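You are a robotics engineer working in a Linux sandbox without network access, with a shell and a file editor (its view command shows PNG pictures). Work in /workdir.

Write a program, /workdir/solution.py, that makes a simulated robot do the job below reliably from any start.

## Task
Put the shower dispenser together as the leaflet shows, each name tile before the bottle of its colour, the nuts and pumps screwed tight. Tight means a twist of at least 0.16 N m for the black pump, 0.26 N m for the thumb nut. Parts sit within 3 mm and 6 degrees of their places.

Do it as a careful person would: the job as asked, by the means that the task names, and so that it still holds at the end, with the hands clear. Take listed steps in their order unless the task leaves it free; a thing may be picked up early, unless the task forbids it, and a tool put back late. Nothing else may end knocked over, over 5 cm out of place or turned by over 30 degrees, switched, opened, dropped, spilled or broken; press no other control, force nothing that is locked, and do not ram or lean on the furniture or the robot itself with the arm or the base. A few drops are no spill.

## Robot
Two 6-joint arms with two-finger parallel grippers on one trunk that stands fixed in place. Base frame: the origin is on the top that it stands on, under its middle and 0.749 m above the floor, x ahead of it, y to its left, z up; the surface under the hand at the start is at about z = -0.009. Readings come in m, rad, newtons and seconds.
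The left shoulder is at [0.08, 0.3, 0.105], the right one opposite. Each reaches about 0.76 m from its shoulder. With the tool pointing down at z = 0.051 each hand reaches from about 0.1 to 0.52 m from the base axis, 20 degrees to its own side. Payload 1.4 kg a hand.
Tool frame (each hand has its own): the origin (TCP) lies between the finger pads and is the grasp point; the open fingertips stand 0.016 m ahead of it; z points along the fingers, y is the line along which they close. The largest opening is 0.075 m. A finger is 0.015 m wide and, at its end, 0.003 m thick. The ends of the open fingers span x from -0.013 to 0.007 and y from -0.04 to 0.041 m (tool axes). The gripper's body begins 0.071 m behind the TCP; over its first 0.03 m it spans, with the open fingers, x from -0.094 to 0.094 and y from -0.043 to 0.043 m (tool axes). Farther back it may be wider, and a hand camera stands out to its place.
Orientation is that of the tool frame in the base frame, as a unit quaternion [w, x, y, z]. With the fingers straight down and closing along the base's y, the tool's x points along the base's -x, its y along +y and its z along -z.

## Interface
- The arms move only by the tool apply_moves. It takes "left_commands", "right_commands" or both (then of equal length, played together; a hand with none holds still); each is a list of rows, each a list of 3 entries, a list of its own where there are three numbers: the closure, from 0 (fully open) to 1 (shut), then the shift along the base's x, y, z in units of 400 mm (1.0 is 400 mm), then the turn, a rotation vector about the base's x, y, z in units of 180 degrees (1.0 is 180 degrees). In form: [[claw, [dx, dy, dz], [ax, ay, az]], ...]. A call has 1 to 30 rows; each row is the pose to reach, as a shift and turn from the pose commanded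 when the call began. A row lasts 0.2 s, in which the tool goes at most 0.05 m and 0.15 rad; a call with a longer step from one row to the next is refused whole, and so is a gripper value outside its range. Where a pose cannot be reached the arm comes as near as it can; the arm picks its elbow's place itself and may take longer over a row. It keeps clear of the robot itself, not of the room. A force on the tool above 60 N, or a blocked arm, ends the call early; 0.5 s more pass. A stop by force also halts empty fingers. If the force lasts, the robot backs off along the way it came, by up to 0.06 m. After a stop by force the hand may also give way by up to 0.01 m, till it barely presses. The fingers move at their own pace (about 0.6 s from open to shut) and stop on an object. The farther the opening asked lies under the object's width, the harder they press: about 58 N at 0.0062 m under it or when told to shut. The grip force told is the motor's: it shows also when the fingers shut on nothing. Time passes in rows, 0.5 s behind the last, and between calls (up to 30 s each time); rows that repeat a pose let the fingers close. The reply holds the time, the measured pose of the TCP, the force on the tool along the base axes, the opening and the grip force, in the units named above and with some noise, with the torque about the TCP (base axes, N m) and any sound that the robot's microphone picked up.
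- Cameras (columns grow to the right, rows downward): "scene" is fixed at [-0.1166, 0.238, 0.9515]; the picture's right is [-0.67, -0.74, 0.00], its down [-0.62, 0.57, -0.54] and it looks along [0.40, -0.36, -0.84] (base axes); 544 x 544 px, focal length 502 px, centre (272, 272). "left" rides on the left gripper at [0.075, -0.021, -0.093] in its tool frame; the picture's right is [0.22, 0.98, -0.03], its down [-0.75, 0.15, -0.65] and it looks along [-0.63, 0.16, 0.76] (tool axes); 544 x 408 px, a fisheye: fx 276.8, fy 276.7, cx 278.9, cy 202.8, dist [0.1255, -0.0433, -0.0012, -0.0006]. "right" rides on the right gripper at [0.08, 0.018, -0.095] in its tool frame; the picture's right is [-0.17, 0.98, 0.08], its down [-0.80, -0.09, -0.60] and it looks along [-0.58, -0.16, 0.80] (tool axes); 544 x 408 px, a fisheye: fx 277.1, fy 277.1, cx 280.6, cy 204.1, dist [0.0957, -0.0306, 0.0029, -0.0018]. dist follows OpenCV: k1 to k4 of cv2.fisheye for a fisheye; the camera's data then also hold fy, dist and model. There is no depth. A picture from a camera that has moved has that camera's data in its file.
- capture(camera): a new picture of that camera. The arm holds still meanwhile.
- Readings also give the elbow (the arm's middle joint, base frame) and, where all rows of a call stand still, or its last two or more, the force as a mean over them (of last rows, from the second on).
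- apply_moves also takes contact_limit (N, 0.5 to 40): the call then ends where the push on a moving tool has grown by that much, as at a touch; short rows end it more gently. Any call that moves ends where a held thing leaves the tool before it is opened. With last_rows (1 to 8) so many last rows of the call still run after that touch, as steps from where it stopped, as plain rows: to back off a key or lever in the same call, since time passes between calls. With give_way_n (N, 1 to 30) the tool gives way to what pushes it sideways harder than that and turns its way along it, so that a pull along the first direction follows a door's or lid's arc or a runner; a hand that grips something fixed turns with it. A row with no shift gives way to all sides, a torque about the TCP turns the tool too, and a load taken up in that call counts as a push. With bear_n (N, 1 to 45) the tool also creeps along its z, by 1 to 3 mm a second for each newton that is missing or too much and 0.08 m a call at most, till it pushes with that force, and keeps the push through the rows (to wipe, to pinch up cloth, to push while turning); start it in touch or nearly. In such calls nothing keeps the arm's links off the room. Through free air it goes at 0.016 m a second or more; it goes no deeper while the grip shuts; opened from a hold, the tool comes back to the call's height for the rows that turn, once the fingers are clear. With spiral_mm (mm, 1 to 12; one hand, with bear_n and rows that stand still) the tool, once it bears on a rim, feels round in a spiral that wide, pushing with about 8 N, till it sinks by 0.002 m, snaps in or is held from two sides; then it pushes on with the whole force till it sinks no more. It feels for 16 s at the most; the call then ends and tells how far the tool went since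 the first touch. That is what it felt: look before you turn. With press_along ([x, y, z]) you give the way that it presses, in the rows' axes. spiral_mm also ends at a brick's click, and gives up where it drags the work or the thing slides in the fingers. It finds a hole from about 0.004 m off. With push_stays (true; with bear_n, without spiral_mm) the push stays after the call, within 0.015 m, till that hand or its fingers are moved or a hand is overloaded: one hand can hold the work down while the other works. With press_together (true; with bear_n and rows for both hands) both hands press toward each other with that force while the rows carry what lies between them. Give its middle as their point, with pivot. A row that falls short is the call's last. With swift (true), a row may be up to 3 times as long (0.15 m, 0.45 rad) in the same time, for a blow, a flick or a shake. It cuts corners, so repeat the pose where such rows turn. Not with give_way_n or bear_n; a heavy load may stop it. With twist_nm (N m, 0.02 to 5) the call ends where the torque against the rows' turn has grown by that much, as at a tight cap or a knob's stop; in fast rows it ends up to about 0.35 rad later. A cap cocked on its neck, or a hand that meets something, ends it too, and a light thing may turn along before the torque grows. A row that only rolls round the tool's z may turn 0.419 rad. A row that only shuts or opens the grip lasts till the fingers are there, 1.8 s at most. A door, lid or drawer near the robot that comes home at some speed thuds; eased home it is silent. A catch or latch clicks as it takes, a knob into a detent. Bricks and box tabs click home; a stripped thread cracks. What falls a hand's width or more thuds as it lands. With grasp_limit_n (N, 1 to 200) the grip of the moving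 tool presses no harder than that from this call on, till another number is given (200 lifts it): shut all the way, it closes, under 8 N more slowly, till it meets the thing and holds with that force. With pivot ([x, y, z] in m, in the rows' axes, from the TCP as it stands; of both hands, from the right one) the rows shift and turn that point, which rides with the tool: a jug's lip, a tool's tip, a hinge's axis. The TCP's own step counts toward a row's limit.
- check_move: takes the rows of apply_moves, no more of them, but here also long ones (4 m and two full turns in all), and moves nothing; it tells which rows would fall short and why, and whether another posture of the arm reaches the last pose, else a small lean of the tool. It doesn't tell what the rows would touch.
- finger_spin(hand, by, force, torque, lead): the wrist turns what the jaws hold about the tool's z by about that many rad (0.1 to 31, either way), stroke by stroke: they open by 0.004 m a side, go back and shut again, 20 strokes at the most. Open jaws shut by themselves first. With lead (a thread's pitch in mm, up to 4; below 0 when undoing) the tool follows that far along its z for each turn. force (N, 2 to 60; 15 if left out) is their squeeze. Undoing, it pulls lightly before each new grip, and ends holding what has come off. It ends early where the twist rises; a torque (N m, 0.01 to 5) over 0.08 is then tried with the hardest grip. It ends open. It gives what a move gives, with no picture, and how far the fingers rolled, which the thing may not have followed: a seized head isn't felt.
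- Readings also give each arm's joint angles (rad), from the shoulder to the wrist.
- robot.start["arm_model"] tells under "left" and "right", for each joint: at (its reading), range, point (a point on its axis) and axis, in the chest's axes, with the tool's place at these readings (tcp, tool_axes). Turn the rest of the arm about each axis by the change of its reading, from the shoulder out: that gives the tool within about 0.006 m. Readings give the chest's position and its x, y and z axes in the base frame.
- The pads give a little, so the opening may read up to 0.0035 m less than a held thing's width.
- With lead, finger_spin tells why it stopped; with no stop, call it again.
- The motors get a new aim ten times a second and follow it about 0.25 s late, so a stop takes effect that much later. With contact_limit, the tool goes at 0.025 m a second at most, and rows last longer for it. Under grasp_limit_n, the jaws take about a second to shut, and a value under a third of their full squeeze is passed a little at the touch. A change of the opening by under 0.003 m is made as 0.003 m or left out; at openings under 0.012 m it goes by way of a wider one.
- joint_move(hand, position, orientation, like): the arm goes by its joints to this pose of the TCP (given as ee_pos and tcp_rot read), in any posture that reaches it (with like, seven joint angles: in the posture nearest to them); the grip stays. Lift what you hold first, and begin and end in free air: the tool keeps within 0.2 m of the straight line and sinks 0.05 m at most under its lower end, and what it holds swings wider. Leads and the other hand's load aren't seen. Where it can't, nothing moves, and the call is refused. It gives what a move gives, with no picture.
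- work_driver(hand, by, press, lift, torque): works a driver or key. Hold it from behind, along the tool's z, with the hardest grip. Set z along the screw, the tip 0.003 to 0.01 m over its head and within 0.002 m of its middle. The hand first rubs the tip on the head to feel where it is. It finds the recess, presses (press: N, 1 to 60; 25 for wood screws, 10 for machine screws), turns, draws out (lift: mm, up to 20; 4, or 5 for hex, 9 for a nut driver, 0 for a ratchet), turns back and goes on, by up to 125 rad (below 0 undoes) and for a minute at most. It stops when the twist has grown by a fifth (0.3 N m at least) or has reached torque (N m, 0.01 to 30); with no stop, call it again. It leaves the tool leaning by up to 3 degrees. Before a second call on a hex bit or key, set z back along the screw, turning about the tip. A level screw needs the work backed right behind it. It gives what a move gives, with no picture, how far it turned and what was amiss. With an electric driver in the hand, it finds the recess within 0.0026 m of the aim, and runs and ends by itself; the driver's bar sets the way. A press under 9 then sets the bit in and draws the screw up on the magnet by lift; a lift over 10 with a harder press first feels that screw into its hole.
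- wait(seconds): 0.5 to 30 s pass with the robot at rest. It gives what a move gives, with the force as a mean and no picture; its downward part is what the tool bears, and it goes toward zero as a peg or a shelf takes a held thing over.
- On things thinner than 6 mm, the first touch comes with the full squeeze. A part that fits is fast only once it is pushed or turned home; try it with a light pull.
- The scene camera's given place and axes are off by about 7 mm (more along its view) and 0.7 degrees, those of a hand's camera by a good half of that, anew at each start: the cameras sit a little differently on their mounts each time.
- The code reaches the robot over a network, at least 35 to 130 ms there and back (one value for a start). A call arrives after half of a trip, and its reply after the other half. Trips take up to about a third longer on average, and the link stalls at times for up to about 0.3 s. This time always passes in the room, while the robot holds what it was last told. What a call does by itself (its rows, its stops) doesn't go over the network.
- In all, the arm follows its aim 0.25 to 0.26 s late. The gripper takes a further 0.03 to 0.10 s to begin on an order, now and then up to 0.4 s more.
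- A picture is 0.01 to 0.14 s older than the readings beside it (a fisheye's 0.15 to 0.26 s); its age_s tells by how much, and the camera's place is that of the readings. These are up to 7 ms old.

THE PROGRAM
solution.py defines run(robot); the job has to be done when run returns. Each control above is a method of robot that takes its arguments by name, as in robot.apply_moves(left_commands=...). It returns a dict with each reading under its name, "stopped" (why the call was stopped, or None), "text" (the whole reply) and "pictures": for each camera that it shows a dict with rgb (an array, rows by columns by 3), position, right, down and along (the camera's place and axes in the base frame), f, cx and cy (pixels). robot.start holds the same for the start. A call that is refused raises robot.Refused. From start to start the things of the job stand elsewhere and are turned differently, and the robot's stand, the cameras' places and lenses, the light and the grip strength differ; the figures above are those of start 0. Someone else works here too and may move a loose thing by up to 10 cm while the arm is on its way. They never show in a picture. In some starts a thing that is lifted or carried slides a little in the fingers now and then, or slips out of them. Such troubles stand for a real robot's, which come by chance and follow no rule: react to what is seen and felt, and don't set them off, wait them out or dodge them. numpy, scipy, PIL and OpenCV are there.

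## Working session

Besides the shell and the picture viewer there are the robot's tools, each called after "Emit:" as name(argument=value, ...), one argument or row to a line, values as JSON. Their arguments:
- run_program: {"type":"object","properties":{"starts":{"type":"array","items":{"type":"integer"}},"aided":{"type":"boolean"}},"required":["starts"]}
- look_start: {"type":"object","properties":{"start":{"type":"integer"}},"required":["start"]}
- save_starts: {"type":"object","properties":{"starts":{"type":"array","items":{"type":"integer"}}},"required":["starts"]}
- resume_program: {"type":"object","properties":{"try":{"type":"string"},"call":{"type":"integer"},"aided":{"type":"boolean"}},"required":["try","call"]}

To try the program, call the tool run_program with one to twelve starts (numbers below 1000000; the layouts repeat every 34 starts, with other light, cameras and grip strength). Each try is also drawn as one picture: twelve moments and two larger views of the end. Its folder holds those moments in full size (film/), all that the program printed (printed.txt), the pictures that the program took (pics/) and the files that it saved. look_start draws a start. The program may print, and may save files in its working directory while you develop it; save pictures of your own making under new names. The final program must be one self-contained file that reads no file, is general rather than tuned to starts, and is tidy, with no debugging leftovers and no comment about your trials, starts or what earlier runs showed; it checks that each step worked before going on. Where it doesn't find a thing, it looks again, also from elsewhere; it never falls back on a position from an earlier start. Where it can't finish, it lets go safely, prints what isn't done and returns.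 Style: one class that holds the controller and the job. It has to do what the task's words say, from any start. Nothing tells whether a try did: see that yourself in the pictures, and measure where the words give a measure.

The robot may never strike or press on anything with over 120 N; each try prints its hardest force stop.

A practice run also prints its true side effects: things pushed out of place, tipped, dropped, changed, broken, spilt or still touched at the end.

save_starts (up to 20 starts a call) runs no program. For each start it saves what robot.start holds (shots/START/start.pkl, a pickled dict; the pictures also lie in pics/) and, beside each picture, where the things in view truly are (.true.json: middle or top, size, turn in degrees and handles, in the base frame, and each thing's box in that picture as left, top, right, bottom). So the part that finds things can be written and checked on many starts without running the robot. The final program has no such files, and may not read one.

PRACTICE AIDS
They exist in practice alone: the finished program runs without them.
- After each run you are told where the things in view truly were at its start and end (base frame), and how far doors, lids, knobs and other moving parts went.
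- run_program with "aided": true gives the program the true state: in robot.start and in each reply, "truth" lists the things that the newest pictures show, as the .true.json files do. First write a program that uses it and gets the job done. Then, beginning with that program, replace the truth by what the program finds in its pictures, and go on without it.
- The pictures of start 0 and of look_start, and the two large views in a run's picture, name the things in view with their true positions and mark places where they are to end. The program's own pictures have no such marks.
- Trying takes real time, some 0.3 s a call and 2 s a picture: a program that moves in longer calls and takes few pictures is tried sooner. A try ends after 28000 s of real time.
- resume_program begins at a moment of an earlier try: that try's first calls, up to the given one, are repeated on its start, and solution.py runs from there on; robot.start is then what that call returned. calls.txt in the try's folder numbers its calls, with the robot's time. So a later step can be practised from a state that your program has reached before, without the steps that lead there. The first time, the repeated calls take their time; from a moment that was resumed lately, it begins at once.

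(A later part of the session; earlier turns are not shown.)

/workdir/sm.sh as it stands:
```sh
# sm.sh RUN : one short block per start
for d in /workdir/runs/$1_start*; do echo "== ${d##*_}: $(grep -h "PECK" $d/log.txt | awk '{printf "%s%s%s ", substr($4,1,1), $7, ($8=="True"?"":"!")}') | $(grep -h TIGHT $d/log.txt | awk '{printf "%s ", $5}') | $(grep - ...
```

Emit:
run_program(
  starts=[1,2,5,6,8,9,10,11,12,13,16,33],
  aided=true,
)

```text
start 1: the program ran to its end; ended at 3431 s after 1567 calls; force stops 0; side effects: none; picture: runs/038_start1/film.png
truly, at the start (base frame, m): orange bottle middle [0.548, 0.301, 0.058], turned 127.0 degrees; orange name tile middle [0.304, 0.329, 0.014], turned 58.0 degrees; cream bottle middle [0.407, -0.017, 0.058], turned 25.0 degrees; cream name tile middle [0.264, 0.264, 0.014], turned 58.0 degrees; teal bottle middle [0.153, 0.199, 0.058], turned 147.0 degrees; teal name tile middle [0.345, 0.393, 0.014], turned 58.0 degrees; locking bar middle [0.145, -0.005, 0.008], turned 84.0 degrees; black pump middle [0.293, -0.344, 0.013], turned -178.0 degrees; black pump middle [0.34, -0.464, 0.013], turned -91.0 degrees; black pump middle [0.187, -0.368, 0.018], turned -75.0 degrees; thumb nut middle [0.152, -0.327, -0.002], turned 18.0 degrees; thumb nut middle [0.539, -0.293, -0.002], turned -42.0 degrees; pump holder middle [0.295, -0.285, 0.041], turned -57.0 degrees; tile holder middle [0.304, 0.329, -0.001], turned -122.0 degrees; dispenser stand middle [0.281, 0.005, 0.057], turned -96.0 degrees; leaflet middle [0.616, -0.016, 0.116], turned -91.0 degrees
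truly, at the end (base frame, m): cream bottle middle [0.296, 0.005, 0.066], turned -7.0 degrees; cream name tile middle [0.24, 0.011, 0.024], turned -97.0 degrees; teal bottle middle [0.286, -0.071, 0.066], turned -7.0 degrees; teal name tile middle [0.244, -0.066, 0.022], turned 83.0 degrees; locking bar middle [0.296, 0.004, 0.109], turned 83.0 degrees; black pump middle [0.292, -0.001, 0.098], turned -36.0 degrees; black pump middle [0.281, -0.076, 0.098], turned -50.0 degrees; thumb nut middle [0.28, -0.126, 0.12], turned 68.0 degrees; pump holder middle [0.295, -0.285, 0.041], turned -57.0 degrees; tile holder middle [0.304, 0.329, -0.001], turned -122.0 degrees
Mishap: the tile does not sit in its place
Mishap: the tile is out of reach
Mishap: the tile is out of reach
Not done: 1 x tile

start 2: the program ran to its end; ended at 3372 s after 1670 calls; force stops 0; side effects: none; picture: runs/038_start2/film.png
truly, at the start (base frame, m): orange bottle middle [0.422, 0.054, 0.062], turned 112.0 degrees; orange name tile middle [0.33, 0.273, 0.02], turned 72.0 degrees; cream bottle middle [0.069, 0.132, 0.062], turned 24.0 degrees; cream name tile middle [0.308, 0.204, 0.02], turned 72.0 degrees; teal bottle middle [0.416, 0.23, 0.062], turned 24.0 degrees; teal name tile middle [0.285, 0.136, 0.02], turned 72.0 degrees; locking bar middle [0.168, -0.168, 0.016], turned 85.0 degrees; black pump middle [0.305, -0.363, 0.012], turned -22.0 degrees; black pump middle [0.111, -0.522, 0.011], turned -118.0 degrees; black pump middle [0.394, -0.494, 0.01], turned -14.0 degrees; thumb nut middle [0.409, -0.219, 0.005], turned -69.0 degrees; thumb nut middle [0.346, -0.303, 0.005], turned -158.0 degrees; tile holder middle [0.308, 0.204, 0.006], turned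 -108.0 degrees; dispenser stand middle [0.306, -0.095, 0.061], turned -88.0 degrees; bar rest middle [0.166, -0.168, 0.006], turned -93.0 degrees; leaflet middle [0.586, -0.066, 0.14], turned -97.0 degrees
truly, at the end (base frame, m): orange bottle middle [0.338, -0.017, 0.069], turned 78.0 degrees; orange name tile middle [0.285, -0.005, 0.03], turned 78.0 degrees; cream bottle middle [0.322, -0.087, 0.069], turned -13.0 degrees; cream name tile middle [0.27, -0.076, 0.03], turned 77.0 degrees; teal bottle middle [0.307, -0.157, 0.069], turned 79.0 degrees; teal name tile middle [0.255, -0.146, 0.03], turned 78.0 degrees; locking bar middle [0.322, -0.085, 0.11], turned 78.0 degrees; black pump middle [0.331, -0.017, 0.1], turned -90.0 degrees; black pump middle [0.302, -0.152, 0.1], turned -131.0 degrees; black pump middle [0.316, -0.083, 0.1], turned -119.0 degrees; thumb nut middle [0.349, 0.035, 0.121], turned 162.0 degrees; thumb nut middle [0.296, -0.209, 0.12], turned 105.0 degrees; pump holder middle [0.188, -0.5, 0.099], turned 112.0 degrees; tile holder middle [0.308, 0.205, 0.006], turned -108.0 degrees
Mishap: a bar is nowhere to be seen
Mishap: the nut does not come tight as it should
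The dispenser is assembled.

start 5: the program ran to its end; ended at 3224 s after 1505 calls; force stops 0; side effects: none; picture: runs/038_start5/film.png
truly, at the start (base frame, m): orange bottle middle [0.486, 0.44, 0.058], turned 30.0 degrees; orange name tile middle [0.477, 0.317, 0.014], turned 35.0 degrees; cream bottle middle [0.321, 0.398, 0.058], turned -33.0 degrees; cream name tile middle [0.415, 0.273, 0.014], turned 35.0 degrees; teal bottle middle [0.607, 0.294, 0.058], turned 47.0 degrees; teal name tile middle [0.539, 0.361, 0.014], turned 35.0 degrees; locking bar middle [0.205, 0.169, 0.009], turned 43.0 degrees; black pump middle [0.137, -0.111, 0.008], turned 26.0 degrees; black pump middle [-0.05, -0.129, 0.013], turned 74.0 degrees; black pump middle [0.003, 0.17, 0.011], turned 37.0 degrees; thumb nut middle [0.35, 0.001, -0.002], turned 35.0 degrees; thumb nut middle [-0.043, 0.089, -0.002], turned -85.0 degrees; tile holder middle [0.477, 0.317, -0.001], turned -145.0 degrees; bar rest middle [0.205, 0.17, -0.002], turned -136.0 degrees; dispenser stand middle [0.268, 0.056, 0.057], turned -134.0 degrees; pump holder middle [0.035, -0.144, 0.042], turned -145.0 degrees
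truly, at the end (base frame, m): orange bottle middle [0.332, 0.1, 0.066], turned -134.0 degrees; orange name tile middle [0.291, 0.139, 0.024], turned 46.0 degrees; cream bottle middle [0.279, 0.045, 0.066], turned -133.0 degrees; cream name tile middle [0.238, 0.084, 0.024], turned 46.0 degrees; teal bottle middle [0.226, -0.009, 0.066], turned 46.0 degrees; teal name tile middle [0.185, 0.029, 0.024], turned 46.0 degrees; locking bar middle [0.278, 0.045, 0.11], turned 46.0 degrees; black pump middle [0.271, 0.043, 0.098], turned -78.0 degrees; black pump middle [0.326, 0.095, 0.098], turned -48.0 degrees; black pump middle [0.229, -0.002, 0.098], turned 157.0 degrees; thumb nut middle [0.371, 0.139, 0.12], turned 97.0 degrees; thumb nut middle [0.187, -0.05, 0.12], turned -153.0 degrees
Mishap: the seat is out of reach with this grip
Mishap: the nut does not come tight as it should
Mishap: there is no clear way for the right arm
Mishap: there is no clear way for the right arm
The dispenser is assembled.

start 6: the program ran to its end; ended at 3715 s after 1849 calls; force stops 0; side effects: none; picture: runs/038_start6/film.png
truly, at the start (base frame, m): orange bottle middle [0.454, 0.2, 0.062], turned 114.0 degrees; orange name tile middle [0.248, 0.332, 0.019], turned 117.0 degrees; cream bottle middle [0.346, 0.359, 0.062], turned 146.0 degrees; cream name tile middle [0.214, 0.399, 0.019], turned 117.0 degrees; teal bottle middle [0.419, 0.502, 0.062], turned 131.0 degrees; teal name tile middle [0.18, 0.466, 0.019], turned 117.0 degrees; locking bar middle [0.219, 0.026, 0.014], turned 98.0 degrees; black pump middle [0.247, -0.379, 0.023], turned -7.0 degrees; black pump middle [0.414, 0.121, 0.016], turned 74.0 degrees; black pump middle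 [0.342, -0.312, 0.008], turned 63.0 degrees; thumb nut middle [0.448, -0.002, 0.003], turned 49.0 degrees; thumb nut middle [0.131, -0.053, 0.003], turned -155.0 degrees; pump holder middle [0.388, -0.234, 0.102], turned 121.0 degrees; tile holder middle [0.214, 0.399, 0.004], turned -63.0 degrees; dispenser stand middle [0.318, 0.081, 0.061], turned -83.0 degrees; leaflet middle [0.637, 0.133, 0.139], turned -81.0 degrees
truly, at the end (base frame, m): orange bottle middle [0.326, 0.158, 0.07], turned 97.0 degrees; orange name tile middle [0.27, 0.152, 0.029], turned -85.0 degrees; locking bar middle [0.334, 0.083, 0.114], turned 95.0 degrees; black pump middle [0.332, 0.163, 0.102], turned 129.0 degrees; black pump middle [0.341, 0.086, 0.102], turned 117.0 degrees; thumb nut middle [0.321, 0.213, 0.124], turned -70.0 degrees; pump holder middle [0.388, -0.234, 0.102], turned 121.0 degrees; tile holder middle [0.217, 0.4, 0.004], turned -63.0 degrees
Mishap: the tile does not sit in its place
Mishap: the tile is out of reach
Mishap: the tile is not where it was
Not done: 1 x tile

start 8: the program ran to its end; ended at 3838 s after 1978 calls; force stops 0; side effects: none; picture: runs/038_start8/film.png
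truly, at the start (base frame, m): orange bottle middle [0.351, -0.011, 0.064], turned -105.0 degrees; orange name tile middle [0.287, 0.041, 0.02], turned 92.0 degrees; cream bottle middle [0.438, 0.011, 0.064], turned 178.0 degrees; cream name tile middle [0.284, 0.117, 0.02], turned 92.0 degrees; teal bottle middle [0.425, 0.171, 0.064], turned 25.0 degrees; teal name tile middle [0.281, 0.193, 0.02], turned 92.0 degrees; locking bar middle [0.242, -0.243, 0.013], turned -88.0 degrees; black pump middle [0.232, -0.607, 0.011], turned 49.0 degrees; black pump middle [0.174, -0.483, 0.024], turned -62.0 degrees; black pump middle [0.178, -0.658, 0.013], turned -96.0 degrees; thumb nut middle [0.308, -0.606, 0.004], turned 128.0 degrees; thumb nut middle [0.437, -0.178, 0.004], turned 56.0 degrees; dispenser stand middle [0.348, -0.216, 0.063], turned -87.0 degrees; bar rest middle [0.243, -0.239, 0.003], turned -80.0 degrees; tile holder middle [0.284, 0.117, 0.005], turned -88.0 degrees; pump holder middle [0.431, -0.552, 0.103], turned 97.0 degrees
truly, at the end (base frame, m): orange bottle middle [0.367, -0.144, 0.072], turned -3.0 degrees; orange name tile middle [0.31, -0.142, 0.03], turned 87.0 degrees; cream bottle middle [0.363, -0.22, 0.072], turned 177.0 degrees; cream name tile middle [0.306, -0.218, 0.03], turned 87.0 degrees; teal bottle middle [0.359, -0.296, 0.072], turned -3.0 degrees; teal name tile middle [0.303, -0.293, 0.03], turned -93.0 degrees; locking bar middle [0.364, -0.219, 0.115], turned -93.0 degrees; black pump middle [0.368, -0.136, 0.104], turned 174.0 degrees; black pump middle [0.365, -0.291, 0.104], turned 135.0 degrees; black pump middle [0.369, -0.215, 0.104], turned 134.0 degrees; thumb nut middle [0.357, -0.352, 0.126], turned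 79.0 degrees; thumb nut middle [0.369, -0.088, 0.126], turned 125.0 degrees; bar rest middle [0.237, -0.239, 0.003], turned -83.0 degrees; dispenser stand middle [0.346, -0.219, 0.063], turned -93.0 degrees
Mishap: the tile does not go in
The dispenser is assembled.

start 9: the program ran to its end; ended at 3701 s after 1848 calls; force stops 0; side effects: none; picture: runs/038_start9/film.png
truly, at the start (base frame, m): orange bottle middle [0.496, -0.127, 0.055], turned -88.0 degrees; orange name tile middle [0.268, 0.162, 0.013], turned 101.0 degrees; cream bottle middle [0.434, 0.145, 0.055], turned 139.0 degrees; cream name tile middle [0.254, 0.234, 0.013], turned 101.0 degrees; teal bottle middle [0.1, -0.034, 0.055], turned -58.0 degrees; teal name tile middle [0.241, 0.306, 0.013], turned 101.0 degrees; locking bar middle [0.249, -0.1, 0.007], turned 94.0 degrees; black pump middle [0.307, -0.429, 0.003], turned 151.0 degrees; black pump middle [0.372, -0.555, 0.017], turned -7.0 degrees; black pump middle [0.273, -0.377, 0.004], turned 176.0 degrees; thumb nut middle [0.131, -0.239, -0.002], turned 148.0 degrees; thumb nut middle [0.189, -0.402, -0.002], turned -12.0 degrees; tile holder middle [0.254, 0.234, -0.002], turned -79.0 degrees; dispenser stand middle [0.365, -0.137, 0.054], turned -101.0 degrees; pump holder middle [0.464, -0.471, 0.039], turned -108.0 degrees; bar rest middle [0.246, -0.097, -0.003], turned -86.0 degrees
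truly, at the end (base frame, m): orange bottle middle [0.395, -0.068, 0.063], turned -10.0 degrees; orange name tile middle [0.342, -0.057, 0.023], turned 78.0 degrees; cream bottle middle [0.382, -0.139, 0.063], turned 169.0 degrees; cream name tile middle [0.614, -0.332, -0.007], turned 40.0 degrees; teal bottle middle [0.368, -0.211, 0.063], turned -10.0 degrees; teal name tile middle [0.314, -0.201, 0.023], turned -101.0 degrees; locking bar middle [0.382, -0.14, 0.105], turned 79.0 degrees; black pump middle [0.385, -0.133, 0.094], turned 152.0 degrees; black pump middle [0.369, -0.204, 0.094], turned 171.0 degrees; black pump middle [0.396, -0.06, 0.094], turned 173.0 degrees; thumb nut middle [0.405, -0.015, 0.115], turned -29.0 degrees; thumb nut middle [0.358, -0.264, 0.115], turned -5.0 degrees; tile holder middle [0.256, 0.233, -0.002], turned -80.0 degrees
Mishap: the pump does not go in
Mishap: stopped in row 15 (left hand): the held thing left the tool; the commanded pose is now the measured one
Mishap: the tile is out of reach
Mishap: the tile is out of reach
Not done: 1 x tile

start 10: the program ran to its end; ended at 3232 s after 1552 calls; force stops 0; side effects: none; picture: runs/038_start10/film.png
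truly, at the start (base frame, m): orange bottle middle [0.298, 0.483, 0.071], turned 74.0 degrees; orange name tile middle [0.157, 0.575, 0.024], turned -80.0 degrees; cream bottle middle [0.277, 0.734, 0.071], turned -150.0 degrees; cream name tile middle [0.172, 0.495, 0.024], turned -80.0 degrees; teal bottle middle [0.341, 0.568, 0.071], turned 27.0 degrees; teal name tile middle [0.142, 0.655, 0.024], turned 100.0 degrees; locking bar middle [0.194, 0.243, 0.016], turned 95.0 degrees; black pump middle [0.279, -0.18, 0.021], turned -84.0 degrees; black pump middle [0.14, 0.034, 0.021], turned 136.0 degrees; black pump middle [0.327, -0.037, 0.023], turned -92.0 degrees; thumb nut middle [0.177, 0.01, 0.007], turned 153.0 degrees; thumb nut middle [0.129, 0.193, 0.007], turned -173.0 degrees; dispenser stand middle [0.321, 0.238, 0.069], turned -83.0 degrees; leaflet middle [0.605, 0.292, 0.137], turned -86.0 degrees; pump holder middle [0.315, -0.08, 0.053], turned -68.0 degrees; bar rest middle [0.194, 0.243, 0.006], turned -85.0 degrees
truly, at the end (base frame, m): orange bottle middle [0.327, 0.321, 0.079], turned 7.0 degrees; orange name tile middle [0.267, 0.314, 0.035], turned -84.0 degrees; cream bottle middle [0.335, 0.24, 0.079], turned -174.0 degrees; cream name tile middle [0.275, 0.233, 0.035], turned -84.0 degrees; teal bottle middle [0.343, 0.159, 0.079], turned 7.0 degrees; teal name tile middle [0.283, 0.153, 0.035], turned 96.0 degrees; locking bar middle [0.334, 0.241, 0.126], turned 96.0 degrees; black pump middle [0.336, 0.163, 0.114], turned -116.0 degrees; black pump middle [0.328, 0.237, 0.114], turned -71.0 degrees; black pump middle [0.319, 0.318, 0.114], turned -68.0 degrees; thumb nut middle [0.32, 0.38, 0.137], turned 156.0 degrees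; thumb nut middle [0.349, 0.1, 0.137], turned 115.0 degrees; dispenser stand middle [0.318, 0.238, 0.069], turned -84.0 degrees; bar rest middle [0.194, 0.243, 0.006], turned -85.0 degrees; pump holder middle [0.315, -0.08, 0.053], turned -68.0 degrees
Mishap: the pump is not where it was
The dispenser is assembled.

start 11: the program ran to its end; ended at 3761 s after 1942 calls; force stops 0; side effects: none; picture: runs/038_start11/film.png
truly, at the start (base frame, m): orange bottle middle [0.407, 0.018, 0.061], turned 149.0 degrees; orange name tile middle [0.302, 0.045, 0.018], turned 140.0 degrees; cream bottle middle [0.455, -0.291, 0.061], turned -169.0 degrees; cream name tile middle [0.188, 0.142, 0.018], turned 140.0 degrees; teal bottle middle [0.366, 0.108, 0.061], turned -61.0 degrees; teal name tile middle [0.245, 0.094, 0.018], turned 140.0 degrees; locking bar middle [0.181, -0.156, 0.014], turned 97.0 degrees; black pump middle [0.181, -0.451, 0.009], turned -29.0 degrees; black pump middle [0.147, -0.627, 0.019], turned 95.0 degrees; black pump middle [0.263, -0.509, 0.019], turned 130.0 degrees; thumb nut middle [0.176, -0.61, 0.003], turned -170.0 degrees; thumb nut middle [0.469, -0.436, 0.003], turned 17.0 degrees; dispenser stand middle [0.345, -0.213, 0.06], turned -84.0 degrees; leaflet middle [0.61, -0.176, 0.137], turned -85.0 degrees; pump holder middle [0.33, -0.502, 0.045], turned -95.0 degrees; tile holder middle [0.245, 0.094, 0.004], turned -40.0 degrees
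truly, at the end (base frame, m): orange bottle middle [0.354, -0.138, 0.069], turned 95.0 degrees; orange name tile middle [0.299, -0.143, 0.028], turned 95.0 degrees; cream bottle middle [0.361, -0.212, 0.069], turned -175.0 degrees; cream name tile middle [0.305, -0.216, 0.028], turned 95.0 degrees; teal bottle middle [0.367, -0.286, 0.069], turned 6.0 degrees; teal name tile middle [0.311, -0.291, 0.028], turned 95.0 degrees; locking bar middle [0.36, -0.211, 0.112], turned 94.0 degrees; black pump middle [0.367, -0.216, 0.101], turned 52.0 degrees; black pump middle [0.361, -0.14, 0.101], turned 73.0 degrees; black pump middle [0.373, -0.29, 0.101], turned 59.0 degrees; thumb nut middle [0.35, -0.083, 0.122], turned -129.0 degrees; thumb nut middle [0.371, -0.341, 0.122], turned -31.0 degrees; dispenser stand middle [0.345, -0.213, 0.06], turned -85.0 degrees; pump holder middle [0.33, -0.502, 0.045], turned -95.0 degrees
Mishap: the bar does not go in
The dispenser is assembled.

start 12: the program ran to its end; ended at 3506 s after 1736 calls; force stops 0; side effects: none; picture: runs/038_start12/film.png
truly, at the start (base frame, m): orange bottle middle [0.353, 0.245, 0.065], turned -26.0 degrees; cream bottle middle [0.344, 0.338, 0.065], turned 106.0 degrees; cream name tile middle [0.168, 0.416, 0.023], turned -86.0 degrees; teal bottle middle [0.446, 0.376, 0.065], turned -82.0 degrees; teal name tile middle [0.17, 0.342, 0.023], turned 92.0 degrees; locking bar middle [0.138, 0.051, 0.018], turned 89.0 degrees; black pump middle [0.159, -0.436, 0.012], turned -11.0 degrees; black pump middle [0.349, -0.285, 0.012], turned 143.0 degrees; black pump middle [0.226, -0.412, 0.019], turned -108.0 degrees; thumb nut middle [0.402, 0.021, 0.007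], turned 40.0 degrees; thumb nut middle [0.029, -0.169, 0.007], turned 171.0 degrees; pump holder middle [0.258, -0.339, 0.049], turned -113.0 degrees; tile holder middle [0.17, 0.342, 0.008], turned -88.0 degrees; leaflet middle [0.569, -0.078, 0.134], turned -77.0 degrees; dispenser stand middle [0.3, -0.04, 0.064], turned -87.0 degrees; bar rest middle [0.133, 0.051, 0.007], turned -87.0 degrees
truly, at the end (base frame, m): orange bottle middle [0.313, 0.035, 0.073], turned -86.0 degrees; orange name tile middle [0.179, 0.02, 0.003], turned 4.0 degrees; cream bottle middle [0.316, -0.039, 0.073], turned 93.0 degrees; cream name tile middle [0.262, -0.042, 0.033], turned 93.0 degrees; teal bottle middle [0.32, -0.113, 0.073], turned -177.0 degrees; teal name tile middle [0.265, -0.116, 0.033], turned 92.0 degrees; locking bar middle [0.316, -0.039, 0.115], turned 93.0 degrees; black pump middle [0.323, -0.042, 0.104], turned 69.0 degrees; black pump middle [0.319, 0.032, 0.104], turned 65.0 degrees; black pump middle [0.323, -0.12, 0.104], turned 26.0 degrees; thumb nut middle [0.323, -0.167, 0.126], turned -156.0 degrees; pump holder middle [0.258, -0.339, 0.049], turned -113.0 degrees; tile holder middle [0.171, 0.342, 0.008], turned -88.0 degrees
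Mishap: the nut is not where it was
Mishap: the left arm falls short
Mishap: the right arm falls short
Mishap: the right arm falls short
Mishap: the right arm falls short
Mishap: the tile is out of reach
Mishap: the tile is out of reach
Not done: 1 x tile

start 13: the program ran to its end; ended at 3586 s after 1760 calls; force stops 0; side effects: none; picture: runs/038_start13/film.png
truly, at the start (base frame, m): orange bottle middle [0.212, 0.225, 0.059], turned 102.0 degrees; orange name tile middle [0.371, 0.161, 0.016], turned 96.0 degrees; cream bottle middle [0.085, 0.119, 0.059], turned 86.0 degrees; cream name tile middle [0.379, 0.086, 0.016], turned 96.0 degrees; teal bottle middle [0.103, -0.166, 0.059], turned 179.0 degrees; teal name tile middle [0.362, 0.236, 0.016], turned 96.0 degrees; locking bar middle [0.228, -0.166, 0.009], turned 89.0 degrees; black pump middle [0.419, -0.31, 0.014], turned 18.0 degrees; black pump middle [0.443, -0.177, 0.014], turned 14.0 degrees; black pump middle [0.281, -0.581, 0.02], turned 10.0 degrees; thumb nut middle [0.369, -0.318, 0.0], turned 10.0 degrees; thumb nut middle [0.195, -0.422, 0.0], turned -151.0 degrees; tile holder middle [0.371, 0.161, 0.0], turned -84.0 degrees; dispenser stand middle [0.33, -0.148, 0.058], turned -93.0 degrees; pump holder middle [0.367, -0.508, 0.098], turned 106.0 degrees; bar rest middle [0.224, -0.168, -0.001], turned -91.0 degrees
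truly, at the end (base frame, m): orange bottle middle [0.358, -0.053, 0.067], turned -20.0 degrees; orange name tile middle [0.305, -0.033, 0.026], turned 69.0 degrees; cream bottle middle [0.331, -0.124, 0.067], turned -20.0 degrees; cream name tile middle [0.278, -0.103, 0.026], turned 69.0 degrees; teal bottle middle [0.304, -0.193, 0.067], turned -111.0 degrees; teal name tile middle [0.251, -0.173, 0.026], turned 69.0 degrees; locking bar middle [0.332, -0.123, 0.11], turned -111.0 degrees; black pump middle [0.364, -0.056, 0.099], turned 66.0 degrees; black pump middle [0.333, -0.131, 0.099], turned 16.0 degrees; black pump middle [0.311, -0.194, 0.099], turned 87.0 degrees; thumb nut middle [0.378, -0.001, 0.121], turned -101.0 degrees; thumb nut middle [0.283, -0.245, 0.121], turned 17.0 degrees; pump holder middle [0.367, -0.508, 0.098], turned 106.0 degrees
The dispenser is assembled.

start 16: the program ran to its end; ended at 3281 s after 1571 calls; force stops 0; side effects: none; picture: runs/038_start16/film.png
truly, at the start (base frame, m): orange bottle middle [0.359, 0.56, 0.054], turned 99.0 degrees; orange name tile middle [0.147, 0.588, 0.014], turned -81.0 degrees; cream bottle middle [0.302, 0.501, 0.054], turned -19.0 degrees; cream name tile middle [0.158, 0.519, 0.014], turned -81.0 degrees; teal bottle middle [0.375, 0.399, 0.054], turned -2.0 degrees; teal name tile middle [0.169, 0.449, 0.014], turned 99.0 degrees; locking bar middle [0.166, 0.257, 0.008], turned 89.0 degrees; black pump middle [0.243, -0.074, 0.011], turned 165.0 degrees; black pump middle [0.367, -0.209, 0.012], turned 50.0 degrees; black pump middle [0.347, 0.04, 0.011], turned 55.0 degrees; thumb nut middle [0.049, 0.071, -0.001], turned 56.0 degrees; thumb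 nut middle [0.15, -0.173, -0.001], turned 77.0 degrees; dispenser stand middle [0.313, 0.189, 0.053], turned -73.0 degrees; pump holder middle [0.346, -0.09, 0.039], turned -84.0 degrees; leaflet middle [0.613, 0.187, 0.127], turned -86.0 degrees; bar rest middle [0.166, 0.257, -0.001], turned -91.0 degrees
truly, at the end (base frame, m): orange bottle middle [0.308, 0.264, 0.062], turned 14.0 degrees; orange name tile middle [0.257, 0.252, 0.023], turned -76.0 degrees; cream bottle middle [0.325, 0.195, 0.062], turned -76.0 degrees; cream name tile middle [0.274, 0.183, 0.023], turned -76.0 degrees; teal bottle middle [0.342, 0.127, 0.062], turned -75.0 degrees; teal name tile middle [0.291, 0.114, 0.023], turned -76.0 degrees; locking bar middle [0.325, 0.195, 0.102], turned -76.0 degrees; black pump middle [0.324, 0.202, 0.092], turned -173.0 degrees; black pump middle [0.343, 0.134, 0.092], turned 174.0 degrees; black pump middle [0.306, 0.271, 0.092], turned -164.0 degrees; thumb nut middle [0.354, 0.077, 0.112], turned -17.0 degrees; thumb nut middle [0.295, 0.315, 0.112], turned -62.0 degrees; dispenser stand middle [0.31, 0.192, 0.053], turned -76.0 degrees; bar rest middle [0.166, 0.257, -0.001], turned -91.0 degrees
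Mishap: the nut is not where it was
The dispenser is assembled.

start 33: the program ran to its end; ended at 3042 s after 1389 calls; force stops 0; side effects: none; picture: runs/038_start33/film.png
truly, at the start (base frame, m): orange bottle middle [0.462, 0.389, 0.061], turned -168.0 degrees; orange name tile middle [0.293, 0.299, 0.016], turned 68.0 degrees; cream bottle middle [0.441, 0.226, 0.061], turned 138.0 degrees; cream name tile middle [0.352, 0.441, 0.016], turned 68.0 degrees; teal bottle middle [0.173, 0.326, 0.061], turned -163.0 degrees; teal name tile middle [0.322, 0.37, 0.016], turned 68.0 degrees; locking bar middle [0.174, 0.07, 0.01], turned 86.0 degrees; black pump middle [0.149, -0.111, 0.009], turned -47.0 degrees; black pump middle [0.456, -0.225, 0.005], turned -123.0 degrees; black pump middle [0.2, -0.326, 0.005], turned 11.0 degrees; thumb nut middle [0.205, -0.174, 0.001], turned 151.0 degrees; pump holder middle [0.324, -0.311, 0.044], turned -75.0 degrees; tile holder middle [0.322, 0.37, 0.001], turned -112.0 degrees; dispenser stand middle [0.327, 0.033, 0.06], turned -93.0 degrees; bar rest middle [0.176, 0.073, 0.0], turned -91.0 degrees; leaflet middle [0.631, 0.027, 0.133], turned -93.0 degrees
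truly, at the end (base frame, m): orange bottle middle [0.378, 0.122, 0.069], turned 70.0 degrees; orange name tile middle [0.325, 0.143, 0.027], turned 69.0 degrees; cream bottle middle [0.35, 0.05, 0.069], turned 160.0 degrees; cream name tile middle [0.297, 0.071, 0.027], turned 69.0 degrees; teal bottle middle [0.323, -0.022, 0.069], turned 160.0 degrees; teal name tile middle [0.269, -0.002, 0.027], turned 70.0 degrees; locking bar middle [0.351, 0.051, 0.113], turned 69.0 degrees; black pump middle [0.376, 0.129, 0.102], turned -165.0 degrees; black pump middle [0.32, -0.015, 0.102], turned -154.0 degrees; black pump middle [0.346, 0.056, 0.102], turned -142.0 degrees; thumb nut middle [0.399, 0.174, 0.124], turned 139.0 degrees; thumb nut middle [0.303, -0.075, 0.124], turned 79.0 degrees; pump holder middle [0.324, -0.311, 0.044], turned -75.0 degrees; tile holder middle [0.324, 0.372, 0.001], turned -112.0 degrees
Mishap: the left arm falls short
The dispenser is assembled.
```

```bash
cd /workdir && ./sm.sh 038
```

```text
== start1: b1 b1 b1 b1 b1 n1 n1 p1 p1 p1 p1 p1 p1 t2 t1 t1  | 6.81 6.84 1.71 1.72 1.71  | t3430 219 {'tile': 1}
   MOVED bar rest (0.151, -0.004, -0.002) [0.155, -0.005, -0.002] call 1035
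1413 t3118 UNSEATED teal tile (-0 14) foot 28 yaw 180 tilt 90 want foot 16
1413 t3118 MISHAP tile the tile does not sit in its place @ advance fit confirm
1428 t3148 SEARCH tile 3 missing 1 -> 1
1502 t3280 SEARCH tile 39 missing 1 -> 0
1550 t3387 MISHAP tile the tile is out of reach @ advance take
1567 t3430 MISHAP tile the tile is out of reach @ advance take
1567 t3430 GIVEUP tile
== start10: b3 b1 b1 b1 b1 n1 n1 p1 p3 p1 p2 p1 p1 t1 t1 t1  | 5.87 5.95 1.75 1.74 1.73  | t3232 208 {}
84 t181 SEARCH pump 37 missing 3 -> 1
856 t1802 SEARCH pump 3 missing 1 -> 0
1218 t2554 MISHAP pump the pump is not where it was @ advance take
== start11: b3 b2 b1 b2 b8! b8! b8! b1 b1 n1 n2 p1 p2 p1 p1 p1 p3 t1 t1 t1  | 6.34 6.36 2.24 2.25 2.24  | t3761 193 {}
186 t418 RETRY bottle
430 t815 RETRY bar
541 t970 RETRY bar
645 t1113 RETRY bar
645 t1113 MISHAP bar the bar does not go in @ advance fit
== start12: b1 b2 b4 b1 b1 n1 n1 p1 p2 p1 p4 p1 p1 t1 t2  | 6.37 6.35 2.29 2.29 2.30  | t3506 218 {'tile': 1}
551 t1168 MISHAP nut the nut is not where it was @ advance take
563 t1214 SEARCH nut 3 missing 1 -> 0
1587 t3202 MISHAP tile the left arm falls short @ advance fit insert peck dip follow send
1590 t3204 MISHAP free the right arm falls short
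1593 t3205 MISHAP free the right arm falls short
1596 t3207 MISHAP free the right arm falls short
1617 t3261 SEARCH tile 3 missing 1 -> 0
1721 t3469 MISHAP tile the tile is out of reach @ advance take
== start13: b8! b1 b2 b2 b1 b1 n1 n1 p1 p3 p1 p3 p1 p6 t1 t1 t1  | 6.70 6.75 2.26 2.26 2.26  | t3586 228 {}
238 t492 RETRY bottle
   MOVED dispenser stand (0.324, -0.145, 0.058) [0.328, -0.144, 0.058] call 1121
   MOVED dispenser stand (0.328, -0.144, 0.058) [0.329, -0.139, 0.058] call 1184
   MOVED dispenser stand (0.329, -0.139, 0.058) [0.327, -0.132, 0.058] call 1203
   MOVED dispenser stand (0.325, -0.13, 0.058) [0.319, -0.124, 0.058] call 1381
   MOVED dispenser stand (0.32, -0.122, 0.058) [0.316, -0.117, 0.058] call 1612
   MOVED bar rest (0.217, -0.167, -0.001) [0.211, -0.165, -0.001] call 1612
== start16: b1 b1 b5 b1 b1 b1 n1 n1 p1 p3 p1 p1 p1 p2 t1 t5 t1  | 6.39 6.45 1.99 1.99 1.99  | t3281 189 {}
288 t590 RETRY bottle
571 t1194 MISHAP nut the nut is not where it was @ advance take
== start2: b1 b1 b1 b1 b1 n1 n1 p1 p2 p1 p1 p1 p1 t3 t2 t1  | 5.21 5.23 1.73 1.75 1.74  | t3372 193 {}
238 t521 SEARCH bar 3 missing 1 -> 1
315 t657 SEARCH bar 39 missing 1 -> 1
339 t722 SEARCH bar 49 missing 1 -> 1
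379 t822 SEARCH bar 65 missing 1 -> 1
414 t911 SEARCH bar 81 missing 1 -> 1
414 t911 MISHAP bar a bar is nowhere to be seen @ advance locate
496 t1059 SEARCH bar 36 missing 1 -> 0
754 t1585 MISHAP nut the nut does not come tight as it should @ advance screw
== start33: b1 b1 b1 b1 b1 n2 n1 p1 p2 p1 p6 p1 p1 t1 t1 t1  | 5.98 5.97 1.84 1.83 1.84  | t3042 200 {}
543 t1186 MISHAP nut the left arm falls short @ advance take glide follow send
786 t1752 SEARCH pump 3 missing 1 -> 0
   MOVED dispenser stand (0.341, 0.044, 0.06) [0.34, 0.048, 0.06] call 879
   MOVED dispenser stand (0.337, 0.052, 0.06) [0.33, 0.057, 0.06] call 937
   MOVED dispenser stand (0.325, 0.054, 0.06) [0.331, 0.056, 0.06] call 1178
== start5: b1 b1 b1 b1 b1 n1 n1 p1 p4 p1 p1 p1 p1 t1 t1 t1  | 5.31 5.34 1.89 1.88 1.88  | t3224 208 {}
357 t775 MISHAP nut the seat is out of reach with this grip @ advance fit insert peck hover
805 t1716 MISHAP nut the nut does not come tight as it should @ advance screw
1178 t2496 MISHAP pump there is no clear way for the right arm @ advance take travel route
1201 t2557 MISHAP pump there is no clear way for the right arm @ advance put_down travel route
== start6: b3 b1 b1 b1 b1 n1 n1 p1 p1 p1 p1 p1 p8! p1 p1 t3 t1 t1 t1 t1  | 5.93 5.92 2.15 2.16 2.16  | t3715 240 {'tile': 1}
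300 t620 SEARCH nut 3 missing 1 -> 1
577 t1168 SEARCH nut 36 missing 1 -> 0
854 t1730 SEARCH pump 3 missing 1 -> 0
1034 t2134 SEARCH pump 3 missing 1 -> 0
1333 t2707 RETRY pump
1567 t3168 RETRY tile
1589 t3195 RETRY tile
1624 t3246 UNSEATED teal tile (-1 -9) foot 28 yaw -4 tilt 90 want foot 16
== start8: b1 b1 b5 b1 b1 n1 n1 p1 p1 p1 p3 p1 p3 t1 t1 t8! t8! t8! t3  | 7.32 7.36 2.00 1.99 1.98  | t3838 206 {}
   MOVED dispenser stand (0.343, -0.214, 0.063) [0.336, -0.216, 0.063] call 1011
   MOVED dispenser stand (0.336, -0.216, 0.063) [0.341, -0.217, 0.063] call 1129
   MOVED dispenser stand (0.343, -0.217, 0.063) [0.337, -0.219, 0.063] call 1202
   MOVED bar rest (0.242, -0.239, 0.003) [0.238, -0.239, 0.003] call 1202
   MOVED dispenser stand (0.337, -0.219, 0.063) [0.34, -0.219, 0.066] call 1531
   MOVED dispenser stand (0.342, -0.219, 0.067) [0.337, -0.219, 0.063] call 1534
   MOVED dispenser stand (0.339, -0.219, 0.064) [0.342, -0.219, 0.067] call 1546
   MOVED dispenser stand (0.345, -0.219, 0.068) [0.337, -0.219, 0.063] call 1549
== start9: b1 b5 b2 b1 b1 n1 n1 p1 p3 p1 p1 p1 p1 p1 p1 p3 t1 t3  | 7.24 7.28 1.99 2.00 1.99  | t3701 195 {'tile': 1}
1263 t2591 RETRY pump
1281 t2621 RETRY pump
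1300 t2652 RETRY pump
1301 t2655 MISHAP pump the pump does not go in @ advance fit
1562 t3175 SEARCH tile 3 missing 1 -> 1
1637 t3306 SEARCH tile 39 missing 1 -> 0
   #1654 apply_moves heard: thud, thud | stopped in row 15 (left hand): the held thing left the tool; the commanded pose is now the measured
1656 t3349 MISHAP tile stopped in row 15 (left hand): the held thing left the tool; the commanded pose is now the measured one @ advance fit
```

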